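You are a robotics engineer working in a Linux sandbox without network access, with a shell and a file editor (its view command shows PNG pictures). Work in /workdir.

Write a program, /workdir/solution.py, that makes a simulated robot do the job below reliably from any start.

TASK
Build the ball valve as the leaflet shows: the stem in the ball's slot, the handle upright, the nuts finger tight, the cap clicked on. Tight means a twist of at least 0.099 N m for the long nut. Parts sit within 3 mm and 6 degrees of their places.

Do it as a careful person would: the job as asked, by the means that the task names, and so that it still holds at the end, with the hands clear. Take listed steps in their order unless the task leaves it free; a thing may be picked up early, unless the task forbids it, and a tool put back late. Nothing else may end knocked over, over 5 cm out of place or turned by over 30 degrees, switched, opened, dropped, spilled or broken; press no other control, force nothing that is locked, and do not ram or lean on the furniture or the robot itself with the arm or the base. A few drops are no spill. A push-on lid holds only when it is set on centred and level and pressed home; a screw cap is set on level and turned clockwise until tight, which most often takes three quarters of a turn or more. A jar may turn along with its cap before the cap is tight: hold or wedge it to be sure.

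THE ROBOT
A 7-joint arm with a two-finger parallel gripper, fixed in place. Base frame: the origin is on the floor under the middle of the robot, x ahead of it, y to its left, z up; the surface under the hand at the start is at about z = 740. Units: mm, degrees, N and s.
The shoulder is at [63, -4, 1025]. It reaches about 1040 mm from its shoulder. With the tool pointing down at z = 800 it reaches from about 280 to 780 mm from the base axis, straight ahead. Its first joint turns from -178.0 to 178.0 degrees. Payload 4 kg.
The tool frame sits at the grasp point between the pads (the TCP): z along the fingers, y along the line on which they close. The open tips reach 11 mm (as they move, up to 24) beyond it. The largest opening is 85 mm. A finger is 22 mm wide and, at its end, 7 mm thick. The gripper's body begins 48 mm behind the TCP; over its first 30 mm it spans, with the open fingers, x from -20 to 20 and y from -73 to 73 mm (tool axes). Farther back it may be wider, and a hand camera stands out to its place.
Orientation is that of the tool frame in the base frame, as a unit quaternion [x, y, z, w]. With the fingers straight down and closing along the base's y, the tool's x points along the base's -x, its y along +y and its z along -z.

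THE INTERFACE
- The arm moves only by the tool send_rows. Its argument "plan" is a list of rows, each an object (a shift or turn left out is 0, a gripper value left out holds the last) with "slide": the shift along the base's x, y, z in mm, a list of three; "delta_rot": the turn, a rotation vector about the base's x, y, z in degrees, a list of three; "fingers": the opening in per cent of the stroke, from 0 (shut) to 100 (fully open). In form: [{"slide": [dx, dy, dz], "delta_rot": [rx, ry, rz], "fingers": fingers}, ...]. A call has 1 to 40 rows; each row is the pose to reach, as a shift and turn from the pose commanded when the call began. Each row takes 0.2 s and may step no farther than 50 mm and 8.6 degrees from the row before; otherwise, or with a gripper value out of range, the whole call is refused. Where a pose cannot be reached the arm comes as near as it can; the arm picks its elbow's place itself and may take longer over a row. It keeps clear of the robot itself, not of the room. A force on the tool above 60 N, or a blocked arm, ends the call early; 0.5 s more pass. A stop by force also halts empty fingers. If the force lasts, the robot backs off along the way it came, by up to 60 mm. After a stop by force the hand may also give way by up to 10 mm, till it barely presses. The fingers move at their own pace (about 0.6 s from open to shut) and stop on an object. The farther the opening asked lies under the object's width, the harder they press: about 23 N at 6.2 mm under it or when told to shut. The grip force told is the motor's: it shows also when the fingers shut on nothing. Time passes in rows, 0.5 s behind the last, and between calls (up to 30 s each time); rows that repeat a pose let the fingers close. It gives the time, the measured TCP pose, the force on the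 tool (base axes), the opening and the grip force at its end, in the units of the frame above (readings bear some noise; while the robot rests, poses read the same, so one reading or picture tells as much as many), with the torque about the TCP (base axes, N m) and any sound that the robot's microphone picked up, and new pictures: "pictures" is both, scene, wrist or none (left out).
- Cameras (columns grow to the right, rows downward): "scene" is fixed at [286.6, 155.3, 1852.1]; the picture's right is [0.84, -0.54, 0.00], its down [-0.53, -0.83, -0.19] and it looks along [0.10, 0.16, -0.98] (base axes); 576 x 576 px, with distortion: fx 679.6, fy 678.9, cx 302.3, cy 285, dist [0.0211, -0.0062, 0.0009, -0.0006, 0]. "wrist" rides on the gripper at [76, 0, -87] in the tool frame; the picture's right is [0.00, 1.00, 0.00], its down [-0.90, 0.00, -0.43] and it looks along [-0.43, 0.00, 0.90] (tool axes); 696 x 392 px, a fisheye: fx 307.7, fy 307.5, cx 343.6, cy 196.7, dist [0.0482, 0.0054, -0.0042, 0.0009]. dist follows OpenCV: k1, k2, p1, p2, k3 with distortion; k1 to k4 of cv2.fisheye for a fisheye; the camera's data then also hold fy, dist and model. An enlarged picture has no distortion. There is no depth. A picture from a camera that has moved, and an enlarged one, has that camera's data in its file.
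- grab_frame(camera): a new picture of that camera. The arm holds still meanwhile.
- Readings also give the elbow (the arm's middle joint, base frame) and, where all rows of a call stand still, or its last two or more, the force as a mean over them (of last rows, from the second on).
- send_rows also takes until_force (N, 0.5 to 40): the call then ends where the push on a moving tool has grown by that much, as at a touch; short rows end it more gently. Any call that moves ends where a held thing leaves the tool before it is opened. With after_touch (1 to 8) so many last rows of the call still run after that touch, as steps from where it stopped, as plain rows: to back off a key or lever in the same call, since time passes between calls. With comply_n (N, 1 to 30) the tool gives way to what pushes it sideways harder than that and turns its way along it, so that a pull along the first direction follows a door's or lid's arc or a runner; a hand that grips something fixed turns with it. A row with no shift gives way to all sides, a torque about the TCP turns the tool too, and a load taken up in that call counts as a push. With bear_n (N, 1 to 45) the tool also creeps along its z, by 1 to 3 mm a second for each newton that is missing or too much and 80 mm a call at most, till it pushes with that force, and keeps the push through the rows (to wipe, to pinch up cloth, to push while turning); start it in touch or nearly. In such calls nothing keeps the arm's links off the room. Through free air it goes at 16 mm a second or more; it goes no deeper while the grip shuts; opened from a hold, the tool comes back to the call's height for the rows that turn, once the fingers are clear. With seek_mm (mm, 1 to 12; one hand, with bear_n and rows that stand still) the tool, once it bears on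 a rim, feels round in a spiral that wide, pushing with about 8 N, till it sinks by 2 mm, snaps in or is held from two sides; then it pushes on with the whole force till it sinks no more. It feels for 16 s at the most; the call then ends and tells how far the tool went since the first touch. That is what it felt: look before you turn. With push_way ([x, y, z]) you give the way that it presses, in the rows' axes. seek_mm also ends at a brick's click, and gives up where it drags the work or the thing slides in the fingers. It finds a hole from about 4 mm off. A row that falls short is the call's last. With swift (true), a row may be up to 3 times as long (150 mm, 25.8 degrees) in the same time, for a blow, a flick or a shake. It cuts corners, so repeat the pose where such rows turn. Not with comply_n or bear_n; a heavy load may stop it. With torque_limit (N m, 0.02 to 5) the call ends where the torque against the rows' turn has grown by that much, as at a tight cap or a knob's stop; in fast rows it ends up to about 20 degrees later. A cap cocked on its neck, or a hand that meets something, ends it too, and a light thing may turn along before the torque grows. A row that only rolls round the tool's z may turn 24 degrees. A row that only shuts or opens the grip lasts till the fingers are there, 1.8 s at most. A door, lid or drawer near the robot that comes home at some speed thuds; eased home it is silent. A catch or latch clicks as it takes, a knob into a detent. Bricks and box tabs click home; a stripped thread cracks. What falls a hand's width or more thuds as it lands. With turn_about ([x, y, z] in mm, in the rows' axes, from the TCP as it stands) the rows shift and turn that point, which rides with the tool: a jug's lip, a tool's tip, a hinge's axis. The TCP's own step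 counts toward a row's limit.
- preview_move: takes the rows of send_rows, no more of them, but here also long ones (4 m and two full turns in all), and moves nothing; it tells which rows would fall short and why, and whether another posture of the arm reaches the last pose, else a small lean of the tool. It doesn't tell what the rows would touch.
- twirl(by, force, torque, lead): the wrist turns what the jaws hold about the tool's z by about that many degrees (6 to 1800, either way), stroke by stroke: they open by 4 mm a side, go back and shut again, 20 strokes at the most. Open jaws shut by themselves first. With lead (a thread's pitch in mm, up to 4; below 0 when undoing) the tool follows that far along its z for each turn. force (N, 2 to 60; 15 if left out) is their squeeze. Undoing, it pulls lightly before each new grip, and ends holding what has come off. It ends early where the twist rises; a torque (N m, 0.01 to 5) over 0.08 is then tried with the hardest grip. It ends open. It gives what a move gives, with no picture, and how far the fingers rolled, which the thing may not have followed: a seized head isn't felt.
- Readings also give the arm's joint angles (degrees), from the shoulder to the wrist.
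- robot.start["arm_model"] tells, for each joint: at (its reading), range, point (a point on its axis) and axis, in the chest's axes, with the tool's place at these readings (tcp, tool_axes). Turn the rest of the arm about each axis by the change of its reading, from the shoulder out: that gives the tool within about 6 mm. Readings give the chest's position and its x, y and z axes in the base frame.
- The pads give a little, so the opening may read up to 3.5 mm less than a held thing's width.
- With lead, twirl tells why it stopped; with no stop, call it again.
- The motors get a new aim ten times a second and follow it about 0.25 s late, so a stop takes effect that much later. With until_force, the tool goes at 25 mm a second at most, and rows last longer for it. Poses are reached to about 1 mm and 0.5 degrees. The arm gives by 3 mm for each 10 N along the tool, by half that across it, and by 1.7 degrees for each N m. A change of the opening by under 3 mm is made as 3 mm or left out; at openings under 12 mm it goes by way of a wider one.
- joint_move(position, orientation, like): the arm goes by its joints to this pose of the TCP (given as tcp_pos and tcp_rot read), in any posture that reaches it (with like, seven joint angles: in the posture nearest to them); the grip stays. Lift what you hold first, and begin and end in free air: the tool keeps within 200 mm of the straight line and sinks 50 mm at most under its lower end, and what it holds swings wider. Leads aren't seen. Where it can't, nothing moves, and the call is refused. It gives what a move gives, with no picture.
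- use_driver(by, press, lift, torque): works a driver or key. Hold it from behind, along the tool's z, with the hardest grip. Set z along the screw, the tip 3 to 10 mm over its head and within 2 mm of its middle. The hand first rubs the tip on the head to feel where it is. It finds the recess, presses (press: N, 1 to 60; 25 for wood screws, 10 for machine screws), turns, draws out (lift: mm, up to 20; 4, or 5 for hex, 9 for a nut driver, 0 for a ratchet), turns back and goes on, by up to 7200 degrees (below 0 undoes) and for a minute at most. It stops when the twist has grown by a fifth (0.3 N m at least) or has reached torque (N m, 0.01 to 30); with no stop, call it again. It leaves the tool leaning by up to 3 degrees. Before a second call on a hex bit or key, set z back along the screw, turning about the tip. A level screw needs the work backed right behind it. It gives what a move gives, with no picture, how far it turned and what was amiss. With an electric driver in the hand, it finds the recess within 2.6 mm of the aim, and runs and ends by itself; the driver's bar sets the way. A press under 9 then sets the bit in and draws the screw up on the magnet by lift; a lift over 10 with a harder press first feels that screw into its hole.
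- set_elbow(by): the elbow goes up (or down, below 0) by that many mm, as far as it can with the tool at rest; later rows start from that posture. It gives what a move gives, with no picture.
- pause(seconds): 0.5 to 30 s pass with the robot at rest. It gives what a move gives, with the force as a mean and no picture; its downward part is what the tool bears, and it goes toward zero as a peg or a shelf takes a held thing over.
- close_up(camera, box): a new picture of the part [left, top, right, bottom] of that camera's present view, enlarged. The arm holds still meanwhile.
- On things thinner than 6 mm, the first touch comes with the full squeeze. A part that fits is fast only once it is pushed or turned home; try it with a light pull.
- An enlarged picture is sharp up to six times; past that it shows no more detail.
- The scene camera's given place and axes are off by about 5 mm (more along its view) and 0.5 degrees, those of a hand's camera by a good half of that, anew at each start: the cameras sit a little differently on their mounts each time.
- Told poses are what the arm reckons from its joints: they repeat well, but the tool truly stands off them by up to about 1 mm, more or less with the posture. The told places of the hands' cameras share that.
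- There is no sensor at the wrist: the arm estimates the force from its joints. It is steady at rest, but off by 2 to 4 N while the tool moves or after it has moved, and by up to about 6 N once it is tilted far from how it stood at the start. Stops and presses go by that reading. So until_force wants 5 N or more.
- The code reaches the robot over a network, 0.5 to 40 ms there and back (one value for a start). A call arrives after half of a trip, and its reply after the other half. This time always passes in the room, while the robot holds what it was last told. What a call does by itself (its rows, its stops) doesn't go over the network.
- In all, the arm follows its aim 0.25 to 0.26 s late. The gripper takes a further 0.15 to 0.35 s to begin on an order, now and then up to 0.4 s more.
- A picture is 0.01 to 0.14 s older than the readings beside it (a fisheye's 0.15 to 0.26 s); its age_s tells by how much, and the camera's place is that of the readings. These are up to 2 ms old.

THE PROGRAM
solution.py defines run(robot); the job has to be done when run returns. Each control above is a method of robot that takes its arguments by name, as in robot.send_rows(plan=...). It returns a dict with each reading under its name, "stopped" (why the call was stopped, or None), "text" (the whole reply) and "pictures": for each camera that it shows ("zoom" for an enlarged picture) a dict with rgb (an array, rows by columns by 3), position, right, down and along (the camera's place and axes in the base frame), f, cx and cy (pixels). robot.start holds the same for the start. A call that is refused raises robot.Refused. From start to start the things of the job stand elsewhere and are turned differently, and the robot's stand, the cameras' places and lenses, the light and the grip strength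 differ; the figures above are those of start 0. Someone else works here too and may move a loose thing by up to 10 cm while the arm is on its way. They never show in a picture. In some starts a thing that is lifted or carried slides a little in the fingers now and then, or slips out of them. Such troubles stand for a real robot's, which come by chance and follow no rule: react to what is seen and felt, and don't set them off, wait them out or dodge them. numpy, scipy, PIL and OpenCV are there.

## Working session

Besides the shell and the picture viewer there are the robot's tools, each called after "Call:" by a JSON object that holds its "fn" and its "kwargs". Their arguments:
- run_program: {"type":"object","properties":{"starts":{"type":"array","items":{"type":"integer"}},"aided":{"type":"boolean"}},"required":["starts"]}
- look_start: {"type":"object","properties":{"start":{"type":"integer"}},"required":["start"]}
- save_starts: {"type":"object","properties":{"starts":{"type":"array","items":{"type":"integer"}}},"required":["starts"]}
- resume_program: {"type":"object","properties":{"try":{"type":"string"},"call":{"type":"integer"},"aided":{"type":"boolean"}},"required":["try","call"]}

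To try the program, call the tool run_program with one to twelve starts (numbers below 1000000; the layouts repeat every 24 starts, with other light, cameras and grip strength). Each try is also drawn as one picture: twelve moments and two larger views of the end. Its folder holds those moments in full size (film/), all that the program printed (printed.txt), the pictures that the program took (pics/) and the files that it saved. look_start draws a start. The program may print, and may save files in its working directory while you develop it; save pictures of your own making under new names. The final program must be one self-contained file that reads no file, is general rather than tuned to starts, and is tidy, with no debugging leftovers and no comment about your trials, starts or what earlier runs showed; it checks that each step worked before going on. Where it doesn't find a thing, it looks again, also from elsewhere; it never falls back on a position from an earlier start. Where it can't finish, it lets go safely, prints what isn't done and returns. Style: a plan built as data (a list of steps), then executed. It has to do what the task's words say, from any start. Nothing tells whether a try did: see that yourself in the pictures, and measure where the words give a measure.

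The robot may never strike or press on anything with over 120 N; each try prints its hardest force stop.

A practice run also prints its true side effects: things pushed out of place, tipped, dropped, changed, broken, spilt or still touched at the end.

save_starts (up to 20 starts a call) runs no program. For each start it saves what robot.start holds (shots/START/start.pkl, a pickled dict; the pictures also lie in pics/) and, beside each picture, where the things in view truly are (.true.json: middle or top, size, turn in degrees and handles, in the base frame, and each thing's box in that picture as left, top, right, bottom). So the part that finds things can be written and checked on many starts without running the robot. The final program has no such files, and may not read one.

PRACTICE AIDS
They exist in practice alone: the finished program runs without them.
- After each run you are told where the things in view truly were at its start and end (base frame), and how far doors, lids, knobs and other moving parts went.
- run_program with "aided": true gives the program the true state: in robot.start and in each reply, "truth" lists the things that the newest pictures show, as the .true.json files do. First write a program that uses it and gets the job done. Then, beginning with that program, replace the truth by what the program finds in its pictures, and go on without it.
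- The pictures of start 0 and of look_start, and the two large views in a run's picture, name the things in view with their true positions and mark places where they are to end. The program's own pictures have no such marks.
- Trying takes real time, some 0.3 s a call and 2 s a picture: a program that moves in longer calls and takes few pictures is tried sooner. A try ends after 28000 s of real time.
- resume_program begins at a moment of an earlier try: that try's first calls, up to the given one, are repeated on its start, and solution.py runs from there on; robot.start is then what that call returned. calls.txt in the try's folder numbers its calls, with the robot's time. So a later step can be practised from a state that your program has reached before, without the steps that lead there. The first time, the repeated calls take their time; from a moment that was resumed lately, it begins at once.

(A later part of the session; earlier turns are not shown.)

View /workdir/start0/pics/000_wrist.png

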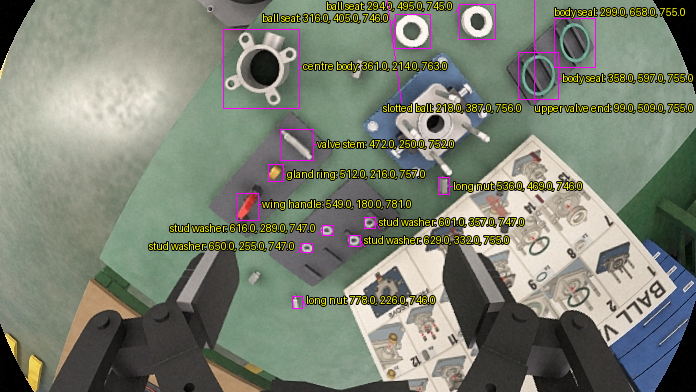

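```bash
cd /workdir; wc dev/src/*; cat dev/src/a_geom.py dev/src/b_models.py
```

```text
  204  1026  8127 dev/src/a_geom.py
  115  1179  8165 dev/src/b_models.py
  278  2099 14755 dev/src/c_view.py
  224  1381 10770 dev/src/d_arm.py
  115   875  6333 dev/src/e_world.py
  186  1241 10359 dev/src/f_job.py
  243  1721 14148 dev/src/g_build.py
  254  1548 12765 dev/src/h_job.py
 1619 11070 85422 total
from collections import Counter, namedtuple
from functools import cached_property, lru_cache
from itertools import product
from typing import NamedTuple

import cv2
import numpy as np
from scipy.optimize import least_squares
from scipy.spatial import cKDTree
from scipy.spatial.transform import Rotation

# ---------------------------------------------------------------- poses (4 x 4, mm, degrees)


def shift(x=0.0, y=0.0, z=0.0):
    T = np.eye(4)
    T[:3, 3] = x, y, z
    return T


def turn(x=0.0, y=0.0, z=0.0):
    """The pose that turns by this rotation vector."""
    T = np.eye(4)
    T[:3, :3] = cv2.Rodrigues(np.radians([float(x), y, z]))[0]
    return T


def inv(T):
    return np.linalg.inv(T)


def apply(T, points):
    return np.asarray(points, float) @ T[:3, :3].T + T[:3, 3]


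def rotvec(T):
    return Rotation.from_matrix(T[:3, :3]).as_rotvec(degrees=True)


def placed(T, position):
    """The same orientation at another position."""
    T = T.copy()
    T[:3, 3] = position
    return T


def norm(v):
    return np.linalg.norm(v, axis=-1)


def unit(v):
    return v / (norm(v)[..., None] + 1e-12)


def wrap(angle, period=360.0):
    return (angle + period / 2) % period - period / 2


def heading(v):
    return np.degrees(np.arctan2(v[1], v[0]))


def angle_between(a, b):
    return np.degrees(np.arccos(np.clip(unit(np.asarray(a, float)) @ unit(np.asarray(b, float)), -1, 1)))


def alike(A, B, mm, degrees):
    return norm((A - B)[:3, 3]) < mm and norm(rotvec(A @ inv(B))) < degrees


# ---------------------------------------------------------------- shapes


def outline(sides, half_x, half_y=None, corner=None):
    """A convex outline as its sides' directions and distances; a rounded rectangle with `corner`."""
    a = np.arange(sides) * 2 * np.pi / sides
    normals = np.stack([np.cos(a), np.sin(a)], 1)
    if half_y is None:
        return normals, np.full(sides, float(half_x))
    corner = corner or 0.0
    return normals, np.abs(normals) @ [half_x - corner, half_y - corner] + corner


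ROUND = outline(36, 0)
SIGHT = np.r_[0.8, 1.5, 2.5, 4:70:3, 70:130:6, 130:500:20]     # where a line of sight is probed


class Solid:
    """An outline swept along z and grown by the profile's (z, offset) pairs; a hole takes stuff away."""

    def __init__(self, shape, profile, at=None, hole=False):
        self.normals, self.reach = shape
        self.profile = np.array(profile, float)
        self.at = np.eye(4) if at is None else at
        self.back = inv(self.at)
        self.hole = hole

    def contains(self, points, grow):
        p = apply(self.back, points)
        z, offset = self.profile.T
        beyond, grow = (1, -grow) if self.hole else (grow, grow)
        inside = (p[:, 2] > z[0] - beyond) & (p[:, 2] < z[-1] + beyond)
        p = p[inside]
        out = np.hypot(p[:, 0], p[:, 1]) if self.normals is ROUND[0] else (self.normals @ p[:, :2].T - self.reach[:, None]).max(0)
        inside[inside] = out < np.interp(p[:, 2], z, offset) + grow
        return inside

    def edges(self, spacing):
        """Points on the facets' edges, each with its direction and the normals of its two faces."""
        n, after = self.normals, np.roll(self.normals, -1, 0)
        z, offset = self.profile.T
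        corner = np.linalg.inv(np.stack([n, after], 1))
        reach = np.stack([self.reach, np.roll(self.reach, -1)], 1)
        xy = np.einsum('kab,ikb->ika', corner, reach + offset[:, None, None])
        v = np.dstack([xy, np.broadcast_to(z[:, None], xy.shape[:2])])
        side = np.dstack([np.diff(z)[:, None, None] * n, np.repeat(-np.diff(offset)[:, None], len(n), 1)])
        side = unit(side) * (-1 if self.hole else 1)
        cap = np.tile([0.0, 0.0, 1.0], (1, len(n), 1))
        faces = np.concatenate([-cap, side, cap])
        rings = np.roll(v, 1, 1), v, faces[:-1], faces[1:]
        ribs = v[:-1], v[1:], side, np.roll(side, -1, 1)
        a, b, n1, n2 = (np.concatenate([r.reshape(-1, 3), m.reshape(-1, 3)]) for r, m in zip(rings, ribs))
        count = np.maximum(np.round(norm(b - a) / spacing), norm(b - a) > 0.2 * spacing).astype(int)
        k = np.repeat(np.arange(len(a)), count)
        share = (np.arange(len(k)) - np.repeat(np.cumsum(count) - count, count) + 0.5) / count[k]
        R = self.at[:3, :3].T
        return apply(self.at, a[k] + (b - a)[k] * share[:, None]), unit(b - a)[k] @ R, n1[k] @ R, n2[k] @ R


def slab(shape, z0, z1, grow=0.0, bevel=0.0, at=None, hole=False):
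    """A straight solid whose two rims are bevelled."""
    rim = grow + (bevel if hole else -bevel)
    profile = [(z0, rim), (z0 + bevel, grow), (z1 - bevel, grow), (z1, rim)] if bevel else [(z0, grow), (z1, grow)]
    return Solid(shape, profile, at, hole)


def box(x0, x1, y0, y1, z0, z1, bevel=0.0, hole=False):
    return slab(outline(4, (x1 - x0) / 2, (y1 - y0) / 2), z0, z1, 0, bevel, shift((x0 + x1) / 2, (y0 + y1) / 2), hole)


class Model:
    """A thing's shape, with the edges that a camera may see of it."""

    def __init__(self, solids, spacing=1.0):
        self.solids = solids
        parts = [s.edges(spacing) for s in solids]
        stuff = np.concatenate([p[0] for p, s in zip(parts, solids) if not s.hole])
        self.low, self.high = stuff.min(0) - 0.5, stuff.max(0) + 0.5
        keep = np.concatenate([~self.contains(p[0], -0.25) & self.contains(p[0], 0.25) for p in parts])
        self.points, self.tangents, self.n1, self.n2 = (np.concatenate(c)[keep] for c in zip(*parts))
        self.crease = (self.n1 * self.n2).sum(1) < 0.88
        self.middle = (self.low + self.high) / 2
        self.radius = norm(self.points - self.middle).max()

    @cached_property
    def core(self):
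        """Points spread through the thing's stuff."""
        points = np.random.default_rng(0).uniform(self.low, self.high, (20000, 3))
        return points[self.contains(points, -0.3)][:1500]

    def contains(self, points, grow=0.0):
        near = ((points > self.low - grow) & (points < self.high + grow)).all(-1)
        points = points[near]
        inside = np.zeros(len(points), bool)
        for s in self.solids if len(points) else ():
            inside = inside & ~s.contains(points, grow) if s.hole else inside | s.contains(points, grow)
        near[near] = inside
        return near

    def blocks(self, points, eye, grow):
        """Which of these points the thing hides from the eye; both are in the thing's frame."""
        sight = unit(eye - points)
        along = ((self.middle - points) * sight).sum(1)
        near = np.flatnonzero(norm(points - self.middle + sight * np.maximum(along, 0)[:, None]) < self.radius + 1)
        steps = SIGHT[SIGHT < min(along.max(initial=0) + self.radius, norm(eye - points).min(initial=1e3) - 15)]
        hidden = np.zeros(len(points), bool)
        if len(near):
            hidden[near] = self.contains(points[near, None] + sight[near, None] * steps[:, None], grow).any(1)
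        return hidden

    def visible(self, T, eye, screens=()):
        """Indices and weights of the edge points that the eye sees."""
        own = apply(inv(T), eye)
        a, b = (((own - self.points) * n).sum(1) > 0 for n in (self.n1, self.n2))
        k = np.flatnonzero((a != b) | (a & b & self.crease))
        k = k[~self.blocks(self.points[k], own, -0.2)]
        k = k[~screened(apply(T, self.points[k]), eye, screens)]
        return k, np.where(a[k] != b[k], 1.0, 0.5)


def touching(model, T, other, pose, margin):
    """Whether two shapes come within the margin of each other."""
    if norm(apply(T, model.middle) - apply(pose, other.middle)) > model.radius + other.radius + margin:
        return False
    relative = inv(pose) @ T
    return other.contains(apply(relative, model.points), margin).any() or model.contains(apply(inv(relative), other.points), margin).any()


def screened(points, eye, screens):
    """Which points lie behind one of the screens, each a model and its pose."""
    hidden = np.zeros(len(points), bool)
    for model, pose in screens:
        hidden[~hidden] = model.blocks(apply(inv(pose), points[~hidden]), apply(inv(pose), eye), 0.3)
    return hidden


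# ---------------------------------------------------------------- the things (z along each part's axis)

STUDS = [(-29.0, 29.0), (29.0, 29.0), (-29.0, -29.0), (29.0, -29.0)]
FRONTWARD = turn(x=90)     # lays a part's z toward the front of the fixture, and its y upright
FIXTURE = Model([
    slab(outline(16, 76, 58, 6.4), 0, 9.6, 0, 0.6),
    slab(outline(16, 40, 40, 12), 28.9, 37.8, 0, 0.8),
    *[Solid(ROUND, [(37, 3.74), (92, 3.74), (92.2, 3.95), (108.7, 3.95), (111, 2.95)], shift(x, y)) for x, y in STUDS],
    *[slab(ROUND, 9, 10.5, 7.24, at=shift(x, y)) for x in (-65.1, 65.1) for y in (-47.1, 47.1)],
    *[box(x - 18, x + 18, -16, 16, 9, 28.1) for x in (-34, 34)],
    Solid(ROUND, [(37, 24.6), (42.9, 24.6), (43.9, 23.6)]),
    Solid(ROUND, [(20, 12.33), (39.84, 12.33), (39.85, 21.25), (42.9, 21.25), (43.9, 22.25)], hole=True),
], 2.0)
SEAL = Model([slab(ROUND, -1.35, 1.35, 29.45), slab(ROUND, -1.35, 1.35, 24.93, hole=True)], 2.0)
SEAT = Model([slab(ROUND, -5.45, 5.45, 20.9, 0.5),
              Solid(ROUND, [(-5.45, 12.35), (1.5, 12.35), (1.51, 13.5), (5.45, 17.9)], hole=True)], 1.5)
SEAT.crease &= abs(norm(SEAT.points[:, :2]) - 15.7) > 3     # the white cup's own edges hardly show
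LATITUDES = np.linspace(-1, 1, 13) * np.arcsin(15.8 / 20.7)
BALL = Model([Solid(ROUND, 20.7 * np.stack([np.sin(LATITUDES), np.cos(LATITUDES)], 1)),
              slab(ROUND, -15.8, 15.8, 12.4, hole=True), box(-4, 4, -25, -16.6, -16, 16, hole=True)], 1.5)
BODY = Model([
    slab(ROUND, -21.8, 21.8, 29.8),
    *[slab(ROUND, 14, 23.8, 8.2, 0.5, shift(x, y)) for x, y in STUDS],
    *[slab(outline(4, 5.6, 8.2), 14, 23.8, 0, 0.5, turn(z=45 + 90 * k) @ shift(35.4)) for k in range(4)],
    slab(ROUND, 20, 46, 12.45, 0.7, FRONTWARD),
    slab(ROUND, -21.8, 21.8, 24.9, 1, hole=True),
    slab(ROUND, 20, 46, 6.4, 0.8, FRONTWARD, hole=True),
    *[slab(ROUND, 14, 23.8, 4.55, 0.5, shift(x, y), hole=True) for x, y in STUDS],
], 1.5)
END = Model([
    slab(ROUND, -14.7, -8, 24.6), slab(outline(16, 40, 40, 12), -8.5, 0.4, 0, 0.8), slab(ROUND, -1, 14.7, 18.9, 0.8),
    slab(ROUND, -14.7, 14.7, 13.85, 0.6, hole=True),
    *[slab(ROUND, -8.5, 0.4, 4.4, 0.5, shift(x, y), hole=True) for x, y in STUDS],
], 1.5)
STEM = Model([
    Solid(outline(4, 3.4, 4.65), [(-28.1, -1.2), (-26.6, 0), (-22.3, 0)]),
    Solid(ROUND, [(-22.3, 5.3), (-21.6, 6.02), (11.2, 6.02)]),
    Solid(outline(4, 4.28), [(11.2, 0), (18.35, 0), (19.65, -1)]),
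    Solid(ROUND, [(19.65, 2.9), (27.3, 2.9), (28.1, 2.1)]),
], 0.7)
RING = Model([slab(ROUND, -5.07, 5.07, 11, 0.5), slab(ROUND, -5.07, 5.07, 6.37, 0.8, hole=True)], 0.8)
HANDLE = Model([slab(outline(8, 9.2, 34.65, 1.5), -4.1, 4.1, 0, 0.8), slab(outline(4, 4.54), -4.1, 4.1, 0, 1, hole=True)])
CAP = Model([Solid(outline(6, 8), [(-7.45, -0.6), (-6.85, 0), (1.15, 0), (1.85, -0.7), (2.55, 0), (6.65, 0), (7.45, -0.8)], turn(z=30)),
             Solid(ROUND, [(-7.45, 4.05), (-6.65, 3.25), (1.5, 3.25)], hole=True)], 0.7)
WASHER = Model([slab(ROUND, -1, 1, 8.7, 0.3), slab(ROUND, -1, 1, 4.35, 0.5, hole=True)], 0.7)
NUT = Model([slab(outline(6, 6.5), -12, 12, 0, 0.7, turn(z=30)), slab(ROUND, -12, 12, 4.4, 0.9, hole=True)], 0.7)
WASHER_RIBS = (160, 210, 260, 310)
TRAYS = [Model([slab(outline(16, a, b, 5), 0, 6, at=shift(x, y)), *[box(u - c, u + c, v - d, v + d, 5, top) for u, v, c, d, top in ribs]], 3.0)
         for x, y, a, b, ribs in [      # in the fixture's frame: middle, half sizes, and the same with the top for each rib
             (-215, 60, 77.5, 37.5, [(u, 60, 2.8, 34, 14) for u in (-269, -241, -189, -161)]),
             (235, 40, 105, 52, [(u, 64.5, 4, 18.5, 14) for u in WASHER_RIBS]),
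             (235, -100, 105, 42, [(148.5, -100, 1.5, 14, 9), (165.5, -100, 1.5, 14, 9), (198.3, -100, 1.5, 8, 9),
                                   (219.7, -100, 1.5, 8, 9), (261, -100, 13, 8.7, 29)])]]
LEAFLET = Model([slab((unit(np.array([(265.0, 53.0), (-265.0, 140.0), (0.0, -1.0)])), np.array([189.3, 0.0, 0.0])),
                      -210, 210, at=turn(z=90) @ turn(x=90))], 10.0)      # from the middle of its foot


# A way to pinch a part: along the x of `frame`, where it is `width` wide, with the fingertips `sink` under that frame.
# The fingers aim deeper by `dip`, so that they bear on the ground; a `shaky` hold is only good for a short way.
Hold = namedtuple('Hold', 'frame width sink cost dip shaky', defaults=[0.0, 0.7, False])


class Kind:
    """A sort of part. `lies` are the ways it may rest, the first `usual` of them as it is laid out; `fold` turns about its
    axis look alike, and so do its ends if it is `two_way`; `mixups` are poses that a first look may not tell from the
    true one; `least` is the merit that a close look must reach; a `thin` part jumps out of a hard grip."""

    def __init__(self, name, model, paint, lies, holds=(), fold=1, two_way=False, usual=1, mixups=(), least=0.4, yaw_step=10.0, thin=False):
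        self.name, self.model, self.paint, self.holds = name, model, paint, holds
        self.fold, self.mixups, self.least, self.yaw_step, self.thin = fold, mixups, least, yaw_step, thin
        self.twins = [turn(z=360 * k / fold) @ turn(y=flip) for flip in (0, 180)[:1 + two_way] for k in range(fold)]
        self.rests = [shift(z=-apply(R, model.points)[:, 2].min()) @ R for R in lies]
        self.usual = self.rests[:usual]

    def yaws(self, rest):
        """The headings that tell apart the ways to lie in this rest."""
        alike = [rotvec(rest @ S @ inv(rest)) for S in self.twins]
        return np.arange(0, min([360] + [abs(r[2]) for r in alike if norm(r[:2]) < 1 < abs(r[2])]) - 1, self.yaw_step)

    def nearest(self, T, goal):
        """Of the poses that look like T, the one that is turned least from the goal."""
        return max((T @ S for S in self.twins), key=lambda U: (U[:3, :3] * goal[:3, :3]).sum())

    def upward(self, T, rest):
        """Where the side of a part at T points that is on top in this rest."""
        return max(((T @ S)[:3, :3] @ rest[2, :3] for S in self.twins), key=lambda axis: axis[2])


UPRIGHT, UPTURNED = np.eye(4), turn(x=180)
ANY = 36
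BASE = Kind('fixture', FIXTURE, 'blue', [UPRIGHT], fold=2)
KINDS = {kind.name: kind for kind in [      # in the order of the search: what is found hides what only looks like a later kind
    Kind('body', BODY, 'steel', [UPRIGHT, UPTURNED],
         [Hold(shift(), 59.6, 2), Hold(shift(z=14), 59.6, 6, 2), Hold(shift(0, -8.1, 8) @ turn(z=90), 75.8, 6, 3)], least=0.35),
    Kind('end', END, 'steel', [UPRIGHT, UPTURNED], [Hold(shift(z=7.5) @ turn(z=a), 37.8, 5.2, a / 30) for a in (0, 15, 75)], 4),
    Kind('seat', SEAT, 'steel', [UPRIGHT, UPTURNED], [Hold(shift(), 41.8, 0)], ANY, usual=2, mixups=[UPTURNED]),
    Kind('seal', SEAL, 'teal', [UPRIGHT], [Hold(shift(25.9), 7, 1.35, 0, 3)], ANY, True, thin=True),
    Kind('ball', BALL, 'steel', [UPRIGHT], [Hold(turn(z=a), 41.4, 6, abs(a) / 30) for a in range(-75, 91, 15)],
         two_way=True, least=0.17, yaw_step=360),
    Kind('stem', STEM, 'steel', [FRONTWARD], [Hold(shift(z=15) @ turn(z=a), 12, 2.5, 0, 2) for a in range(-80, 91, 10)]
         + [Hold(turn(y=90), 56.2, 4, 2)], 2, mixups=[turn(z=a) for a in range(30, 180, 30)]),
    Kind('handle', HANDLE, 'red', [FRONTWARD, UPRIGHT, turn(y=90)],
         [Hold(shift(z=7.5), 18.4, 3.7), Hold(shift(), 18.4, 3.7, 1), Hold(turn(z=90), 69.3, 6, 2)], 2, True),
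    Kind('ring', RING, 'brass', [FRONTWARD, UPRIGHT], [Hold(shift(z=7), 22, 7.5), Hold(shift(), 22, 4.6, 1)], ANY, True),
    Kind('washer', WASHER, 'steel', [UPRIGHT],
         [Hold(shift(y=y), 17.4, sink, y / 4 + 3 - sink / 2) for y in (0, 4) for sink in (5, 3.5)]
         + [Hold(shift(y=y), 17.4, 1.1, y / 4, 3.5, True) for y in (0, 4, 7)], ANY, True, thin=True),
    Kind('nut', NUT, 'steel', [FRONTWARD, UPRIGHT],
         [Hold(turn(z=90), 13, -2), Hold(shift(z=5), 15, 5.5, 1), Hold(turn(y=90), 24, 4, 3), Hold(turn(y=90), 24, -2.2, 5),
          Hold(shift(7) @ turn(y=90), 24, 4, 4)], 6, True),
    Kind('cap', CAP, 'black', [FRONTWARD, UPRIGHT, UPTURNED],
         [Hold(shift(z=5), 18.5, 6), Hold(turn(z=90), 16, 5, 1), Hold(turn(y=90), 14.9, 5, 3)], 6, mixups=[UPTURNED], least=0.3),
]}
```

```bash
cd /workdir; cat dev/src/d_arm.py dev/src/e_world.py
```

```text
# ---------------------------------------------------------------- the arm

STROKE = 85.0
UP = np.array([0.0, 0.0, 1.0])


def hand(yaw, tilt=0.0, position=(0, 0, 0)):
    """The tool pointing down, its camera looking along `yaw`, its fingers leaning that way by `tilt`."""
    return shift(*position) @ turn(z=yaw) @ turn(y=180 - tilt)


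def lean(T):
    """The rotation vector that tips the tool from straight down to where it points."""
    return unit(np.cross(-UP, T[:3, 2])) * angle_between(-UP, T[:3, 2])


def tilt_for(up):
    """The hand's tilt at which this direction of the tool frame points up."""
    return round(np.degrees(np.arctan2(-up[0], -up[2])), 1)


def hand_yaw(T):
    return heading((turn(*-lean(T)) @ T)[:3, 1]) - 90


def fingertip(opening):
    """How far the fingertips reach beyond the TCP."""
    return np.sqrt(57.5 ** 2 - (opening / 2 - 5.6) ** 2) - 33.0


def pinching(point, yaw, tilt, sink, width):
    """The tool pose whose pads close on the point, with their lowest corner `sink` under it."""
    T, slope = hand(yaw, tilt), np.radians(abs(tilt))
    inward = np.clip(0.6 * sink / max(np.tan(slope), 1e-6), 4, 11)
    under = point - UP * (sink - inward * np.sin(slope))
    return placed(T, under - apply(T, [np.sign(tilt) * (11 - inward), 0, fingertip(width)]))


@lru_cache(None)
def gripper(opening):
    """The hand's shape in the tool frame."""
    t, h = fingertip(opening), opening / 2
    finger = [(11, h, h + 7.5, t - 38, t), (8, h, h + 12, t - 38, t - 14), (14, h + 1, h + 30, t - 56, t - 35),
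              (20, min(h + 1, 9), h + 14, -50, t - 39)]
    return Model([*[box(-x, x, *sorted((side * a, side * b)), z0, z1) for x, a, b, z0, z1 in finger for side in (-1, 1)],
                  box(-20, 20, -h - 14, h + 14, -98, -48), box(-14, 14, -0.45 * h - 56, 0.45 * h + 56, -102, -48),
                  box(-44, 44, -44, 44, -260, -97), box(-62, -36, -16, 16, -120, -76), box(40, 85, -46, 46, -160, -118),
                  slab(outline(4, 16), -32, 0, at=shift(76, 0, -87) @ turn(y=-25.5))], 4.0)


class Arm:
    """Moves the tool and takes the hand camera's pictures. `aim` is the pose last commanded."""

    def __init__(self, robot):
        self.robot = robot
        self.state = robot.start
        self.aim = self.pose
        self.mount, self.heard = np.eye(4), ''
        self.wide = robot.start['pictures']['wrist']
        self.camera = inv(self.pose) @ View(self.wide).told
        model = robot.start['arm_model']
        joints = robot.start['chest position'] + np.array([*model['point'], model['tcp']]) @ np.array(robot.start['chest axes'])
        self.shoulder = np.r_[joints[0, :2], joints[1, 2]]
        self.upper, self.fore, self.hand = norm(np.diff(joints[1::2], axis=0))

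    @property
    def pose(self):
        T = shift(*self.state['tcp_pos'])
        T[:3, :3] = Rotation.from_quat(self.state['tcp_rot']).as_matrix()
        return T

    @property
    def opening(self):
        return self.state['opening']

    @property
    def force(self):
        return np.array(self.state['wrist_force'])

    @property
    def shape(self):
        return gripper(int(np.clip(round(self.opening), 0, STROKE))), self.pose

    def wrist(self, T):
        """The wrist's middle, from the shoulder."""
        return T[:3, 3] - self.hand * T[:3, 2] - self.shoulder

    def elbow(self, T):
        """The highest place of the elbow, from the shoulder."""
        wrist = self.wrist(T)
        way, along = unit(wrist), (self.upper ** 2 - self.fore ** 2 + wrist @ wrist) / (2 * norm(wrist))
        return way * along + unit(UP - way * way[2]) * np.sqrt(max(self.upper ** 2 - along ** 2, 0))

    def within(self, T):
        """The pose, moved toward the robot or away from it as far as its reach demands."""
        wrist = self.wrist(T)
        out = np.clip(norm(wrist[:2]), 215, np.sqrt((self.upper + self.fore - 14) ** 2 - wrist[2] ** 2))
        return shift(*unit(wrist[:2]) * out - wrist[:2]) @ T

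    def bend(self, T):
        """The wrist's bend in degrees; below 0 where it is bent the unusual way."""
        forearm, axis = unit(self.wrist(T) - self.elbow(T)), T[:3, 2]
        usual = np.cross(forearm, axis) @ unit(np.cross(UP, self.wrist(T)))
        return angle_between(forearm, axis) if forearm @ axis < 0 < usual else np.degrees(np.arcsin(usual))

    def reaches(self, T):
        return norm((self.within(T) - T)[:3, 3]) < 0.01 and 12 < self.bend(T) < 108

    def roll(self, T):
        """About the last joint's angle that this pose takes."""
        return wrap(180 + hand_yaw(T) - heading(self.wrist(T)))

    def swing(self, T):
        """The turn of the hand that leads to T without winding the last joint past its end."""
        now, joint = self.aim, self.state['joint angles'][6]
        wound = joint + wrap(self.roll(now) - joint)
        goal = min(self.roll(T) + np.array([-360, 0, 360]), key=lambda a: abs(a - wound) + 16 * max(abs(a) - 175, 0))
        return goal - wound + wrap(heading(self.wrist(T)) - heading(self.wrist(now)))

    def effort(self, T):
        """How awkward the pose is for the arm; about 1 is worth avoiding."""
        sideways = abs(T[:3, 2] @ unit(np.cross(UP, self.wrist(T))))
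        return max(abs(self.roll(T)) - 140, 0) / 40 + abs(self.swing(T)) / 300 + 1.5 * sideways + max(28 - self.bend(T), 0) / 4

    @staticmethod
    def between(A, B, step=42.0, swing=None):
        """Poses from A to B, a row apart."""
        yaw, tipped, tipping, way = hand_yaw(A), lean(A), lean(B) - lean(A), B[:3, 3] - A[:3, 3]
        swing = wrap(hand_yaw(B) - yaw) if swing is None else swing + wrap(hand_yaw(B) - yaw - swing)
        n = int(max(1, np.ceil(norm(way) / step), np.ceil((abs(swing) + norm(tipping)) / 8)))
        return [placed(turn(*tipped + tipping * s) @ hand(yaw + swing * s), A[:3, 3] + way * s) for s in np.arange(1, n + 1) / n]

    def follow(self, poses, opening=None, **options):
        """Go through these poses. Returns why the arm stopped short, or None."""
        fingers = {} if opening is None else {'fingers': float(np.clip(opening / STROKE * 100, 0, 100))}
        while poses:
            turned = np.cumsum([norm(rotvec(b @ inv(a))) for a, b in zip([self.aim] + poses, poses)])
            n = min(40, int((turned < 170).sum()))
            plan = [{'slide': (T - self.aim)[:3, 3].tolist(), 'delta_rot': rotvec(T @ inv(self.aim)).tolist(), **fingers} for T in poses[:n]]
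            self.state = self.robot.send_rows(plan=plan, **options)
            self.heard += self.state['text'].partition('heard:')[2].partition('\n')[0]
            if self.state['stopped'] or 'out of reach' in self.state['text']:
                self.aim = self.pose
                return self.state['stopped'] or 'out of reach'
            self.aim, poses = poses[n - 1], poses[n:]
        return None

    def go(self, T, opening=None, step=42.0, **options):
        return self.follow(self.between(self.aim, T, step), opening, **options)

    def move(self, way, opening=None, step=42.0, **options):
        return self.go(shift(*way) @ self.aim, opening, step, **options)

    def grip(self, opening):
        self.follow([self.aim], opening)

    def pinch(self, width, thin):
        """Close on a part: first just up to it, so that the fingers do not strike it."""
        self.grip(width - 0.4)
        self.grip(width - 3.7 if thin else 0)

    def nip(self, width):
        """Close on a flat part until it is just felt; a harder grip with the pads' very ends squeezes it out."""
        for under in (0.7, 1.2, 1.7):
            self.follow([self.aim] * 3, width - under)
            if self.state['grip_force'] > 1.2:
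                break
            self.grip(width + 5)

    def holds(self, hold):
        return abs(self.opening - hold.width + 0.5) < 3.5 and self.state['grip_force'] > (0.4 if hold.shaky else 6)

    def unwind(self):
        """Rise, and go by the joints to the arm's plain posture."""
        self.go(self.within(placed(self.pose, np.r_[self.pose[:2, 3], self.shoulder[2] + 60])))
        bearing = heading(self.pose[:3, 3] - self.shoulder)
        T = hand(bearing + 180, 0, self.shoulder + apply(turn(z=bearing), [420, 0, 80]))
        self.state = self.robot.joint_move(position=T[:3, 3].tolist(), orientation=Rotation.from_matrix(T[:3, :3]).as_quat().tolist(),
                                           like=[float(bearing), 20, 0, 75, 0, 85, 0])
        self.aim = self.pose

    def touch(self, T, force, step):
        """Go toward T until something is met; a first stop may be the force reading's drift. Returns how far short it is."""
        if self.go(T, step=step, until_force=force) and norm((self.pose - T)[:3, 3]) > 4:
            self.go(T, step=2, until_force=force)
        return norm((self.pose - T)[:3, 3])

    def push(self, way, force):
        """From a touch, push along `way` with this force; then ease off, staying where the push has led."""
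        for _ in range(8):
            missing = force + self.force @ way
            if missing < 3 or self.move(way * min(missing / 2.6, 6), step=2):
                break
        self.move(way * min((self.pose - self.aim)[:3, 3] @ way, 0), step=5)

    def twirl(self, degrees, torque, lead):
        self.state = self.robot.twirl(by=degrees, force=15, torque=torque, lead=lead)
        self.aim = self.pose

    def rest_elbow(self):
        """In free air: bring the elbow back up, and the aim back to where the tool is."""
        low = self.shoulder[2] + self.elbow(self.pose)[2] - self.state['elbow'][2]
        if low > 15 and abs(self.roll(self.pose)) < 160:
            self.state = self.robot.set_elbow(by=float(low + 10))
        if norm((self.aim - self.pose)[:3, 3]) > 1.2 or norm(rotvec(self.aim @ inv(self.pose))) > 0.6:
            self.aim = self.pose

    def look(self, point, half):
        """An enlarged picture of what lies within `half` mm of the point, once the arm has come to rest."""
        self.state = self.robot.pause(seconds=0.6)
        lens, pose = View(self.wide), self.pose @ self.camera
        u, v = lens.project(point, pose @ self.mount)
        height, width = lens.rgb.shape[:2]
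        size = np.clip(half / norm(point - pose[:3, 3]) * self.wide['f'], width / 12, height / 2 - 1)
        u, v = np.clip(u, size, width - size), np.clip(v, size, height - size)
        reply = self.robot.close_up(camera='wrist', box=[float(c) for c in (u - size, v - size, u + size, v + size)])
        return View(reply['pictures']['zoom'], self.mount, [self.shape])

    def viewing(self, point, distance, yaw, tilt):
        """The tool pose that has the point on the camera's axis."""
        T = hand(yaw, tilt)
        return placed(T, point - apply(T @ self.camera, [0, 0, distance]))


# ---------------------------------------------------------------- what lies where

WORKTOP = (-560, 560, -252, 360)     # the part of the table, in the fixture's frame, where parts are sought and put
LEVELS = (0.0, 6.0, 9.6, 14.0)       # the table, a tray's floor, the fixture's plate, a tray's ribs


class Thing:
    def __init__(self, kind, pose):
        self.kind, self.pose = kind, pose

    @property
    def place(self):
        return self.pose[:3, 3]

    @property
    def shape(self):
        return self.kind.model, self.pose


class Bench:
    """What is known of the table: the fixture with what is built on it, the furniture and the loose parts."""

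    def __init__(self, fixture):
        self.fixture, self.leaflet = fixture, fixture @ shift(0, 130)
        self.loose, self.built = [], []
        self.misses = []        # where a part could not be taken or put down, with the hand's orientation

    def screens(self, but=None):
        """The shapes that may hide a part, each with its pose."""
        return [(FIXTURE, self.fixture), (LEAFLET, self.leaflet), *[thing.shape for thing in self.built + self.loose if thing is not but]]

    def trouble(self, place):
        return sum(norm(T[:3, 3] - place) < 20 for T in self.misses)

    def clear(self, model, T, margin, but=None):
        """Whether a shape keeps this far from the sides of everything, and does not sink into any top."""
        if apply(inv(self.fixture) @ T, model.points)[:, 2].min() < -0.4:
            return False
        shapes, T = self.screens(but) + [(tray, self.fixture) for tray in TRAYS], shift(z=margin + 0.5) @ T
        return not any(touching(model, T, other, pose, margin) for other, pose in shapes)

    def ground(self, point):
        """The point on the table, a tray's floor or the fixture's plate under this one."""
        x, y, _ = apply(inv(self.fixture), point)
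        floors = [(FIXTURE, 9.6)] + [(tray, 6.0) for tray in TRAYS]
        return apply(self.fixture, [x, y, max([0] + [z for model, z in floors if model.contains(np.array([[x, y, 3.0]]))[0]])])

    def vacant(self, kind, T, but=None):
        """Whether a part could be there for all that is known."""
        x, y, _ = apply(inv(self.fixture), T[:3, 3])
        points = apply(T, kind.model.core[:300])
        return (WORKTOP[0] < x < WORKTOP[1] and WORKTOP[2] < y < WORKTOP[3] and (abs(x) > 78 or abs(y) > 20)
                and all(model.contains(apply(inv(pose), points)).mean() < 0.06 for model, pose in self.screens(but)))

    def spot(self, kind, areas, rests, count=1, but=None):
        """The best matches for a kind, as (merit, pose); each area is a view, a middle and a half width."""
        found = [(score, T, view, middle) for view, middle, half in areas for score, T in search(kind, view, middle, half, rests)]
        tried = []
        for _, T, view, middle in sorted(found, key=lambda f: -f[0]):
            sight = view.eye - T[:3, 3]
            T = shift(*sight * (self.ground(T[:3, 3])[2] - middle[2]) / sight[2]) @ T
            screens = self.screens(but)
            fresh = sum(norm(T[:3, 3] - U[:3, 3]) < 10 for _, U in tried) < 2 * len(rests)
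            if fresh and self.vacant(kind, T, but) and view.coat(kind, T, screens)[0] > 0.4:
                T, agree = fit(kind.model, T, [view], (3, 3, 2, 1, 1, 8), (4, 2.5, 1.5, 0.9), screens)
                tried.append((merit(kind, T, [view], agree, screens), T))
                if len(tried) >= 2 * count * len(rests) + 2 * len(areas):
                    break
        best = []
        for score, T in sorted(tried, key=lambda f: -f[0]):
            if all(norm(T[:3, 3] - U[:3, 3]) > 10 for _, U in best):
                best.append((score, T))
        return best

    def measure(self, thing, views):
        """Fit a loose part to views from above and from the side: flat or leaning, either way round. Returns the merit."""
        kind, T, screens = thing.kind, thing.pose, self.screens(thing)
        sight = views[0].eye - thing.place
        starts = [shift(*sight * rise / sight[2]) @ T for rise in (0, 4, 8)]
        if kind.model.radius < 15:
            starts += [placed(turn(*tip) @ T, starts[1][:3, 3]) for tip in ((24, 0), (-24, 0), (0, 24), (0, -24))]
        starts += [T @ other for other in kind.mixups]
        tried = [fit(kind.model, U, views, (3, 3, 3, 8, 8, 8), (3, 1.6, 0.9, 0.5), screens) for U in starts]
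        T, agree = max(tried, key=lambda f: f[1])
        thing.pose = T
        for rest in kind.rests:
            axis = kind.upward(T, rest)
            height = apply(inv(self.fixture), T[:3, 3])[2] - rest[2, 3]
            level = min(LEVELS, key=lambda z: abs(z - height))
            if angle_between(axis, UP) < 5:
                U = placed(turn(*unit(np.cross(axis, UP)) * angle_between(axis, UP)) @ T, T[:3, 3])
                U = shift(z=level - height) @ U if abs(level - height) < 1.3 else U
                thing.pose, agree = fit(kind.model, U, views, (1, 1, 0.01, 0.01, 0.01, 3), (0.9, 0.5), screens)
        return merit(kind, thing.pose, views, agree, screens)

    def free_spots(self, near, shoulder):
        """Places on the bare table for a part to be put on, the handiest first."""
        grid = apply(self.fixture, [(x, y, 0) for x in range(-425, 426, 25) for y in range(-200, 126, 25)])
        shapes = self.screens() + [(tray, self.fixture) for tray in TRAYS]
        clutter = np.concatenate([apply(pose, model.points[::7]) for model, pose in shapes])
        room = cKDTree(clutter[:, :2]).query(grid[:, :2])[0]
        out = norm((grid - shoulder)[:, :2])
        cost = np.maximum(70 - room, 0) / 10 + np.maximum(abs(out - 500) - 90, 0) / 30 + (norm(grid - near) + norm(grid - self.fixture[:3, 3])) / 300
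        return [grid[k] for k in np.argsort(cost) if room[k] > 25 and not self.trouble(grid[k])
                and abs(self.ground(grid[k])[2] - grid[k, 2]) < 1][:24:4]

    def perches(self, washer):
        """Places on the ribs of the washers' tray, the handiest first."""
        def cost(spot):
            room = min([norm(spot - thing.place) for thing in self.loose if thing is not washer] + [45])
            return norm(spot - washer.place) - 12 * room

        return sorted(apply(self.fixture, [(x, y, LEVELS[-1]) for x in WASHER_RIBS for y in (55, 65, 75)]), key=cost)
```

```bash
cd /workdir; cat dev/src/f_job.py
```

```text
# ---------------------------------------------------------------- getting about, and finding things

TABLE = 740.0
TILTS = (0, 10, -10, 20, -20, 30, -30, 40, -40, 50, -50)
SURVEY = [(-100, -120), (-300, -120), (-280, 110), (0, 110), (280, 110), (300, -120), (100, -120)]


class Setback(Exception):
    """Something went wrong, and the step starts afresh."""


class Scout:
    """Moves the arm about the bench without touching anything, and finds out what lies where."""

    def __init__(self, robot):
        self.robot, self.arm = robot, Arm(robot)
        self.bench = None
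        self.held, self.grip = None, None       # the part in the hand, with its pose in the tool frame; how it was taken
        self.missing = Counter()                # the parts that are not built in yet
        self.mirages = []                       # where a closer look did not bear out a part
        self.surveys = 0
        self.lost = None                        # the part that last left the fingers

    def free(self, T, opening, margin, but=None):
        return self.arm.reaches(T) and self.bench.clear(gripper(round(min(opening, STROKE))), T, margin, but)

    def route(self, goal, opening):
        """Poses that lead up, across and down to the goal, as low as is safe."""
        arm, bench = self.arm, self.bench
        shapes = [(gripper(round(opening)), np.eye(4))] + ([self.held.shape] if self.held else [])

        def raised(T, height):
            low = min(apply(T @ G, model.points)[:, 2].min() for model, G in shapes)
            return arm.within(shift(z=max(TABLE + height - low, 0)) @ T)

        def in_front(T):
            return shift(*bench.fixture[:3, 1] * min(-20 - apply(inv(bench.fixture), T[:3, 3])[1], 0)) @ T

        heights = (28, 60, 95, 135, 160, 200)[int(norm((goal - arm.aim)[:2, 3]) > 120):]
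        for height, detour in [*product(heights, (False, True)), (285, False)] if bench else [(285, False)]:
            A, B = raised(arm.aim, height), raised(goal, height)
            C, D = (in_front(A), in_front(B)) if detour else (A, B)
            across = [raised(T, height) for T in arm.between(A, C) + arm.between(C, D, 38, arm.swing(goal)) + arm.between(D, B)]
            if bench and all(bench.clear(model, T @ G, 10) for T in across[::-1] for model, G in shapes):
                break
        poses = [arm.aim]
        for T in [A, *across, goal]:
            if not alike(T, poses[-1], 0.05, 0.05):
                poses += arm.between(poses[-1], T, 48)
        return poses[1:]

    def travel(self, goal, opening=None):
        arm = self.arm
        for attempt in range(3):
            why = arm.follow(self.route(goal, arm.opening if opening is None else opening) or [goal], opening)
            self.check_hold()
            if why and 'force' in why:
                raise Setback('the hand met something on its way')
            arm.rest_elbow()
            if alike(arm.pose, goal, 3, 2) and arm.state['joint angles'][5] > 0:
                return
            if attempt:
                arm.unwind()
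        raise Setback('the arm did not get there')

    def drop_at(self, kind, T):
        """Note that a part has come down somewhere under this pose."""
        self.lost = Thing(kind, placed(T, self.bench.ground(T[:3, 3]) + UP * kind.rests[0][2, 3]))
        self.bench.loose.append(self.lost)

    def check_hold(self):
        if self.held and not self.arm.holds(self.grip.hold):
            thing, self.held = self.held, None
            self.drop_at(thing.kind, self.arm.pose @ thing.pose)
            raise Setback(f'the {thing.kind.name} slipped out of the fingers')

    def peek(self, point, half, slant, facing=None, but=None):
        """A picture of what lies within `half` mm of the point: `slant` degrees off the vertical, toward `facing` if it can be."""
        arm, near, options = self.arm, max(195, 2.6 * half), []
        for yaw, tilt, back in product(range(0, 360, 30), (-55, -40, -25.5, -10, 0, 10, 20), (0, 60, 140)):
            T = arm.within(arm.viewing(point, near + back, heading(self.bench.fixture[:3, 1]) + yaw, tilt))
            camera = T @ arm.camera
            sight = point - camera[:3, 3]
            askew = 0 if facing is None else abs(wrap(heading(sight) - facing))
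            options.append((arm.effort(T) + abs(angle_between(sight, -UP) - slant) / 8 + abs(norm(sight) - near) / 100
                            + angle_between(sight, camera[:3, 2]) / 15 + askew / 12, T))
        marks = point + np.c_[np.r_[ROUND[0][::3] * 0.6, ROUND[0][::6] * 0.2] * half, np.zeros(18)]
        marks = apply(but.pose, but.kind.model.core[:40]) if but else marks
        best = np.inf, None
        for cost, T in sorted(options, key=lambda o: o[0]):
            if cost < best[0] and self.free(T, STROKE, 15):
                cost += 8 * screened(marks, (T @ arm.camera)[:3, 3], [(gripper(round(STROKE)), T), *self.bench.screens(but)]).mean()
                best = min(best, (cost, T), key=lambda o: o[0])
        if best[1] is None:
            raise Setback('there is no place to look from')
        self.travel(best[1], STROKE)
        return arm.look(point, half)

    def find_fixture(self):
        """The fixture's rough pose, with its y away from the robot; sought in the first pictures, then along an arc."""
        arm = self.arm
        views = [View(picture) for picture in self.robot.start['pictures'].values()]
        for bearing in (None, 0, 50, -50, 100, -100):
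            if bearing is not None:
                self.travel(arm.within(arm.viewing(apply(turn(z=bearing), [550, 0, TABLE]), 450, bearing + 180, -25.5)), STROKE)
                views = [View(self.robot.grab_frame(camera=name)['pictures'][name]) for name in ('wrist', 'scene')]
            found = [f for view in views for f in search(BASE, view, np.array([0, 0, TABLE]), 900, BASE.rests)]
            places = [T[:3, 3] for _, T in sorted(found, key=lambda f: -f[0]) if 300 < norm((T[:3, 3] - arm.shoulder)[:2]) < 800]
            for place in places[:2]:
                self.travel(arm.within(arm.viewing(place, 430, heading(arm.shoulder - place), -25.5)), STROKE)
                view = arm.look(place, 170)
                fits = [fit(FIXTURE, T, [view], (8, 8, 1, 0.1, 0.1, 5), (8, 5, 3, 1.5, 0.9))
                        for _, T in search(BASE, view, place, 110, BASE.rests)[:3]]
                T, agree = max(fits, key=lambda f: f[1], default=(None, 0))
                if agree > 0.4:
                    return T if T[:3, 1] @ (T[:3, 3] - arm.shoulder) > 0 else T @ turn(z=180)
        raise Setback('the fixture was not found')

    def set_up(self):
        """Find the fixture, and learn from it how the hand's camera sits on its mount."""
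        arm, self.bench = self.arm, None
        arm.mount, self.surveys = np.eye(4), 0
        fixture = self.find_fixture()
        self.bench, middle, views = Bench(fixture), apply(fixture, [0, 0, 50]), []
        for yaw, tilt in ((0, 0), (90, 0), (180, 0), (180, -25)):
            self.travel(arm.within(arm.viewing(middle, 240, heading(fixture[:3, 1]) + yaw, tilt)), STROKE)
            views.append(arm.look(middle, 85))
        arm.mount, self.bench.fixture, agree = calibrate(views, fixture)
        if agree < 0.4:
            raise Setback('the pictures of the fixture do not agree')
        self.survey()
        if len(self.bench.loose) < self.missing.total():
            self.survey()

    def survey(self):
        """Look the whole table over for the missing parts, each time from other places."""
        arm, bench, views = self.arm, self.bench, []
        x0, y0, yaw = [(0, 0, 180), (60, 45, 150), (-60, -45, 210), (-60, 45, 180), (60, -45, 180)][self.surveys % 5]
        for x, y in SURVEY:
            point = apply(bench.fixture, [x + x0, y + y0, 0])
            self.travel(arm.within(arm.viewing(point, 420, heading(bench.fixture[:3, 1]) + yaw, -25.5)), STROKE)
            views.append(arm.look(point, 195))
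        if not self.surveys:
            bench.leaflet = find_leaflet(views, bench.fixture)
        self.surveys, bench.loose = self.surveys + 1, []
        areas = [(view, np.r_[view.eye[:2], TABLE + 3], 175) for view in views]
        for name, kind in KINDS.items():
            count = self.missing[name]
            found = bench.spot(kind, areas, kind.rests if bench.built else kind.usual, count) if count else []
            found = [(score / (1 + sum(k is kind and norm(T[:3, 3] - place) < 12 for k, place in self.mirages)), T) for score, T in found]
            bench.loose += [Thing(kind, T) for score, T in sorted(found, key=lambda f: -f[0])[:count] if score > kind.least / 2]

    def locate(self, thing):
        """Measure a part at or near the place where it is believed to be. Returns whether it is there."""
        kind, bench = thing.kind, self.bench
        close = kind.model.radius + 16
        for half in (close, close + 115, close):
            top = self.peek(thing.place, half, 0, but=thing)
            found = bench.spot(kind, [(top, bench.ground(thing.place), half - kind.model.radius + 5)], kind.rests, but=thing)
            if found and found[0][0] > 0.7 * kind.least:
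                believed, thing.pose = thing.pose, found[0][1]
                if half > close:
                    continue
                if bench.measure(thing, [top, self.peek(thing.place, close, 38, but=thing)]) > kind.least:
                    return True
                thing.pose = believed
            if half > close:
                break
        self.mirages.append((kind, thing.place))
        bench.loose.remove(thing)
        return False

    def find_slot(self, ball):
        """Turn the ball's pose to where its slot is, which shows only from its own side. Returns whether it was seen."""
        facing = heading(ball.place - self.arm.shoulder)
        for turned in (0, 90, -90, 180, 45, -135):
            view = self.peek(ball.place, 35, 40, facing + turned, ball)
            ball.pose, contrast = slot_in(view, ball.pose)
            if contrast > 0.5:
                if abs(wrap(heading(ball.place - view.eye) - heading(ball.pose[:3, 1]))) > 35:
                    view = self.peek(ball.place, 35, 40, heading(ball.pose[:3, 1]), ball)
                    ball.pose, contrast = slot_in(view, ball.pose)
                return contrast > 0.5
        return False
```

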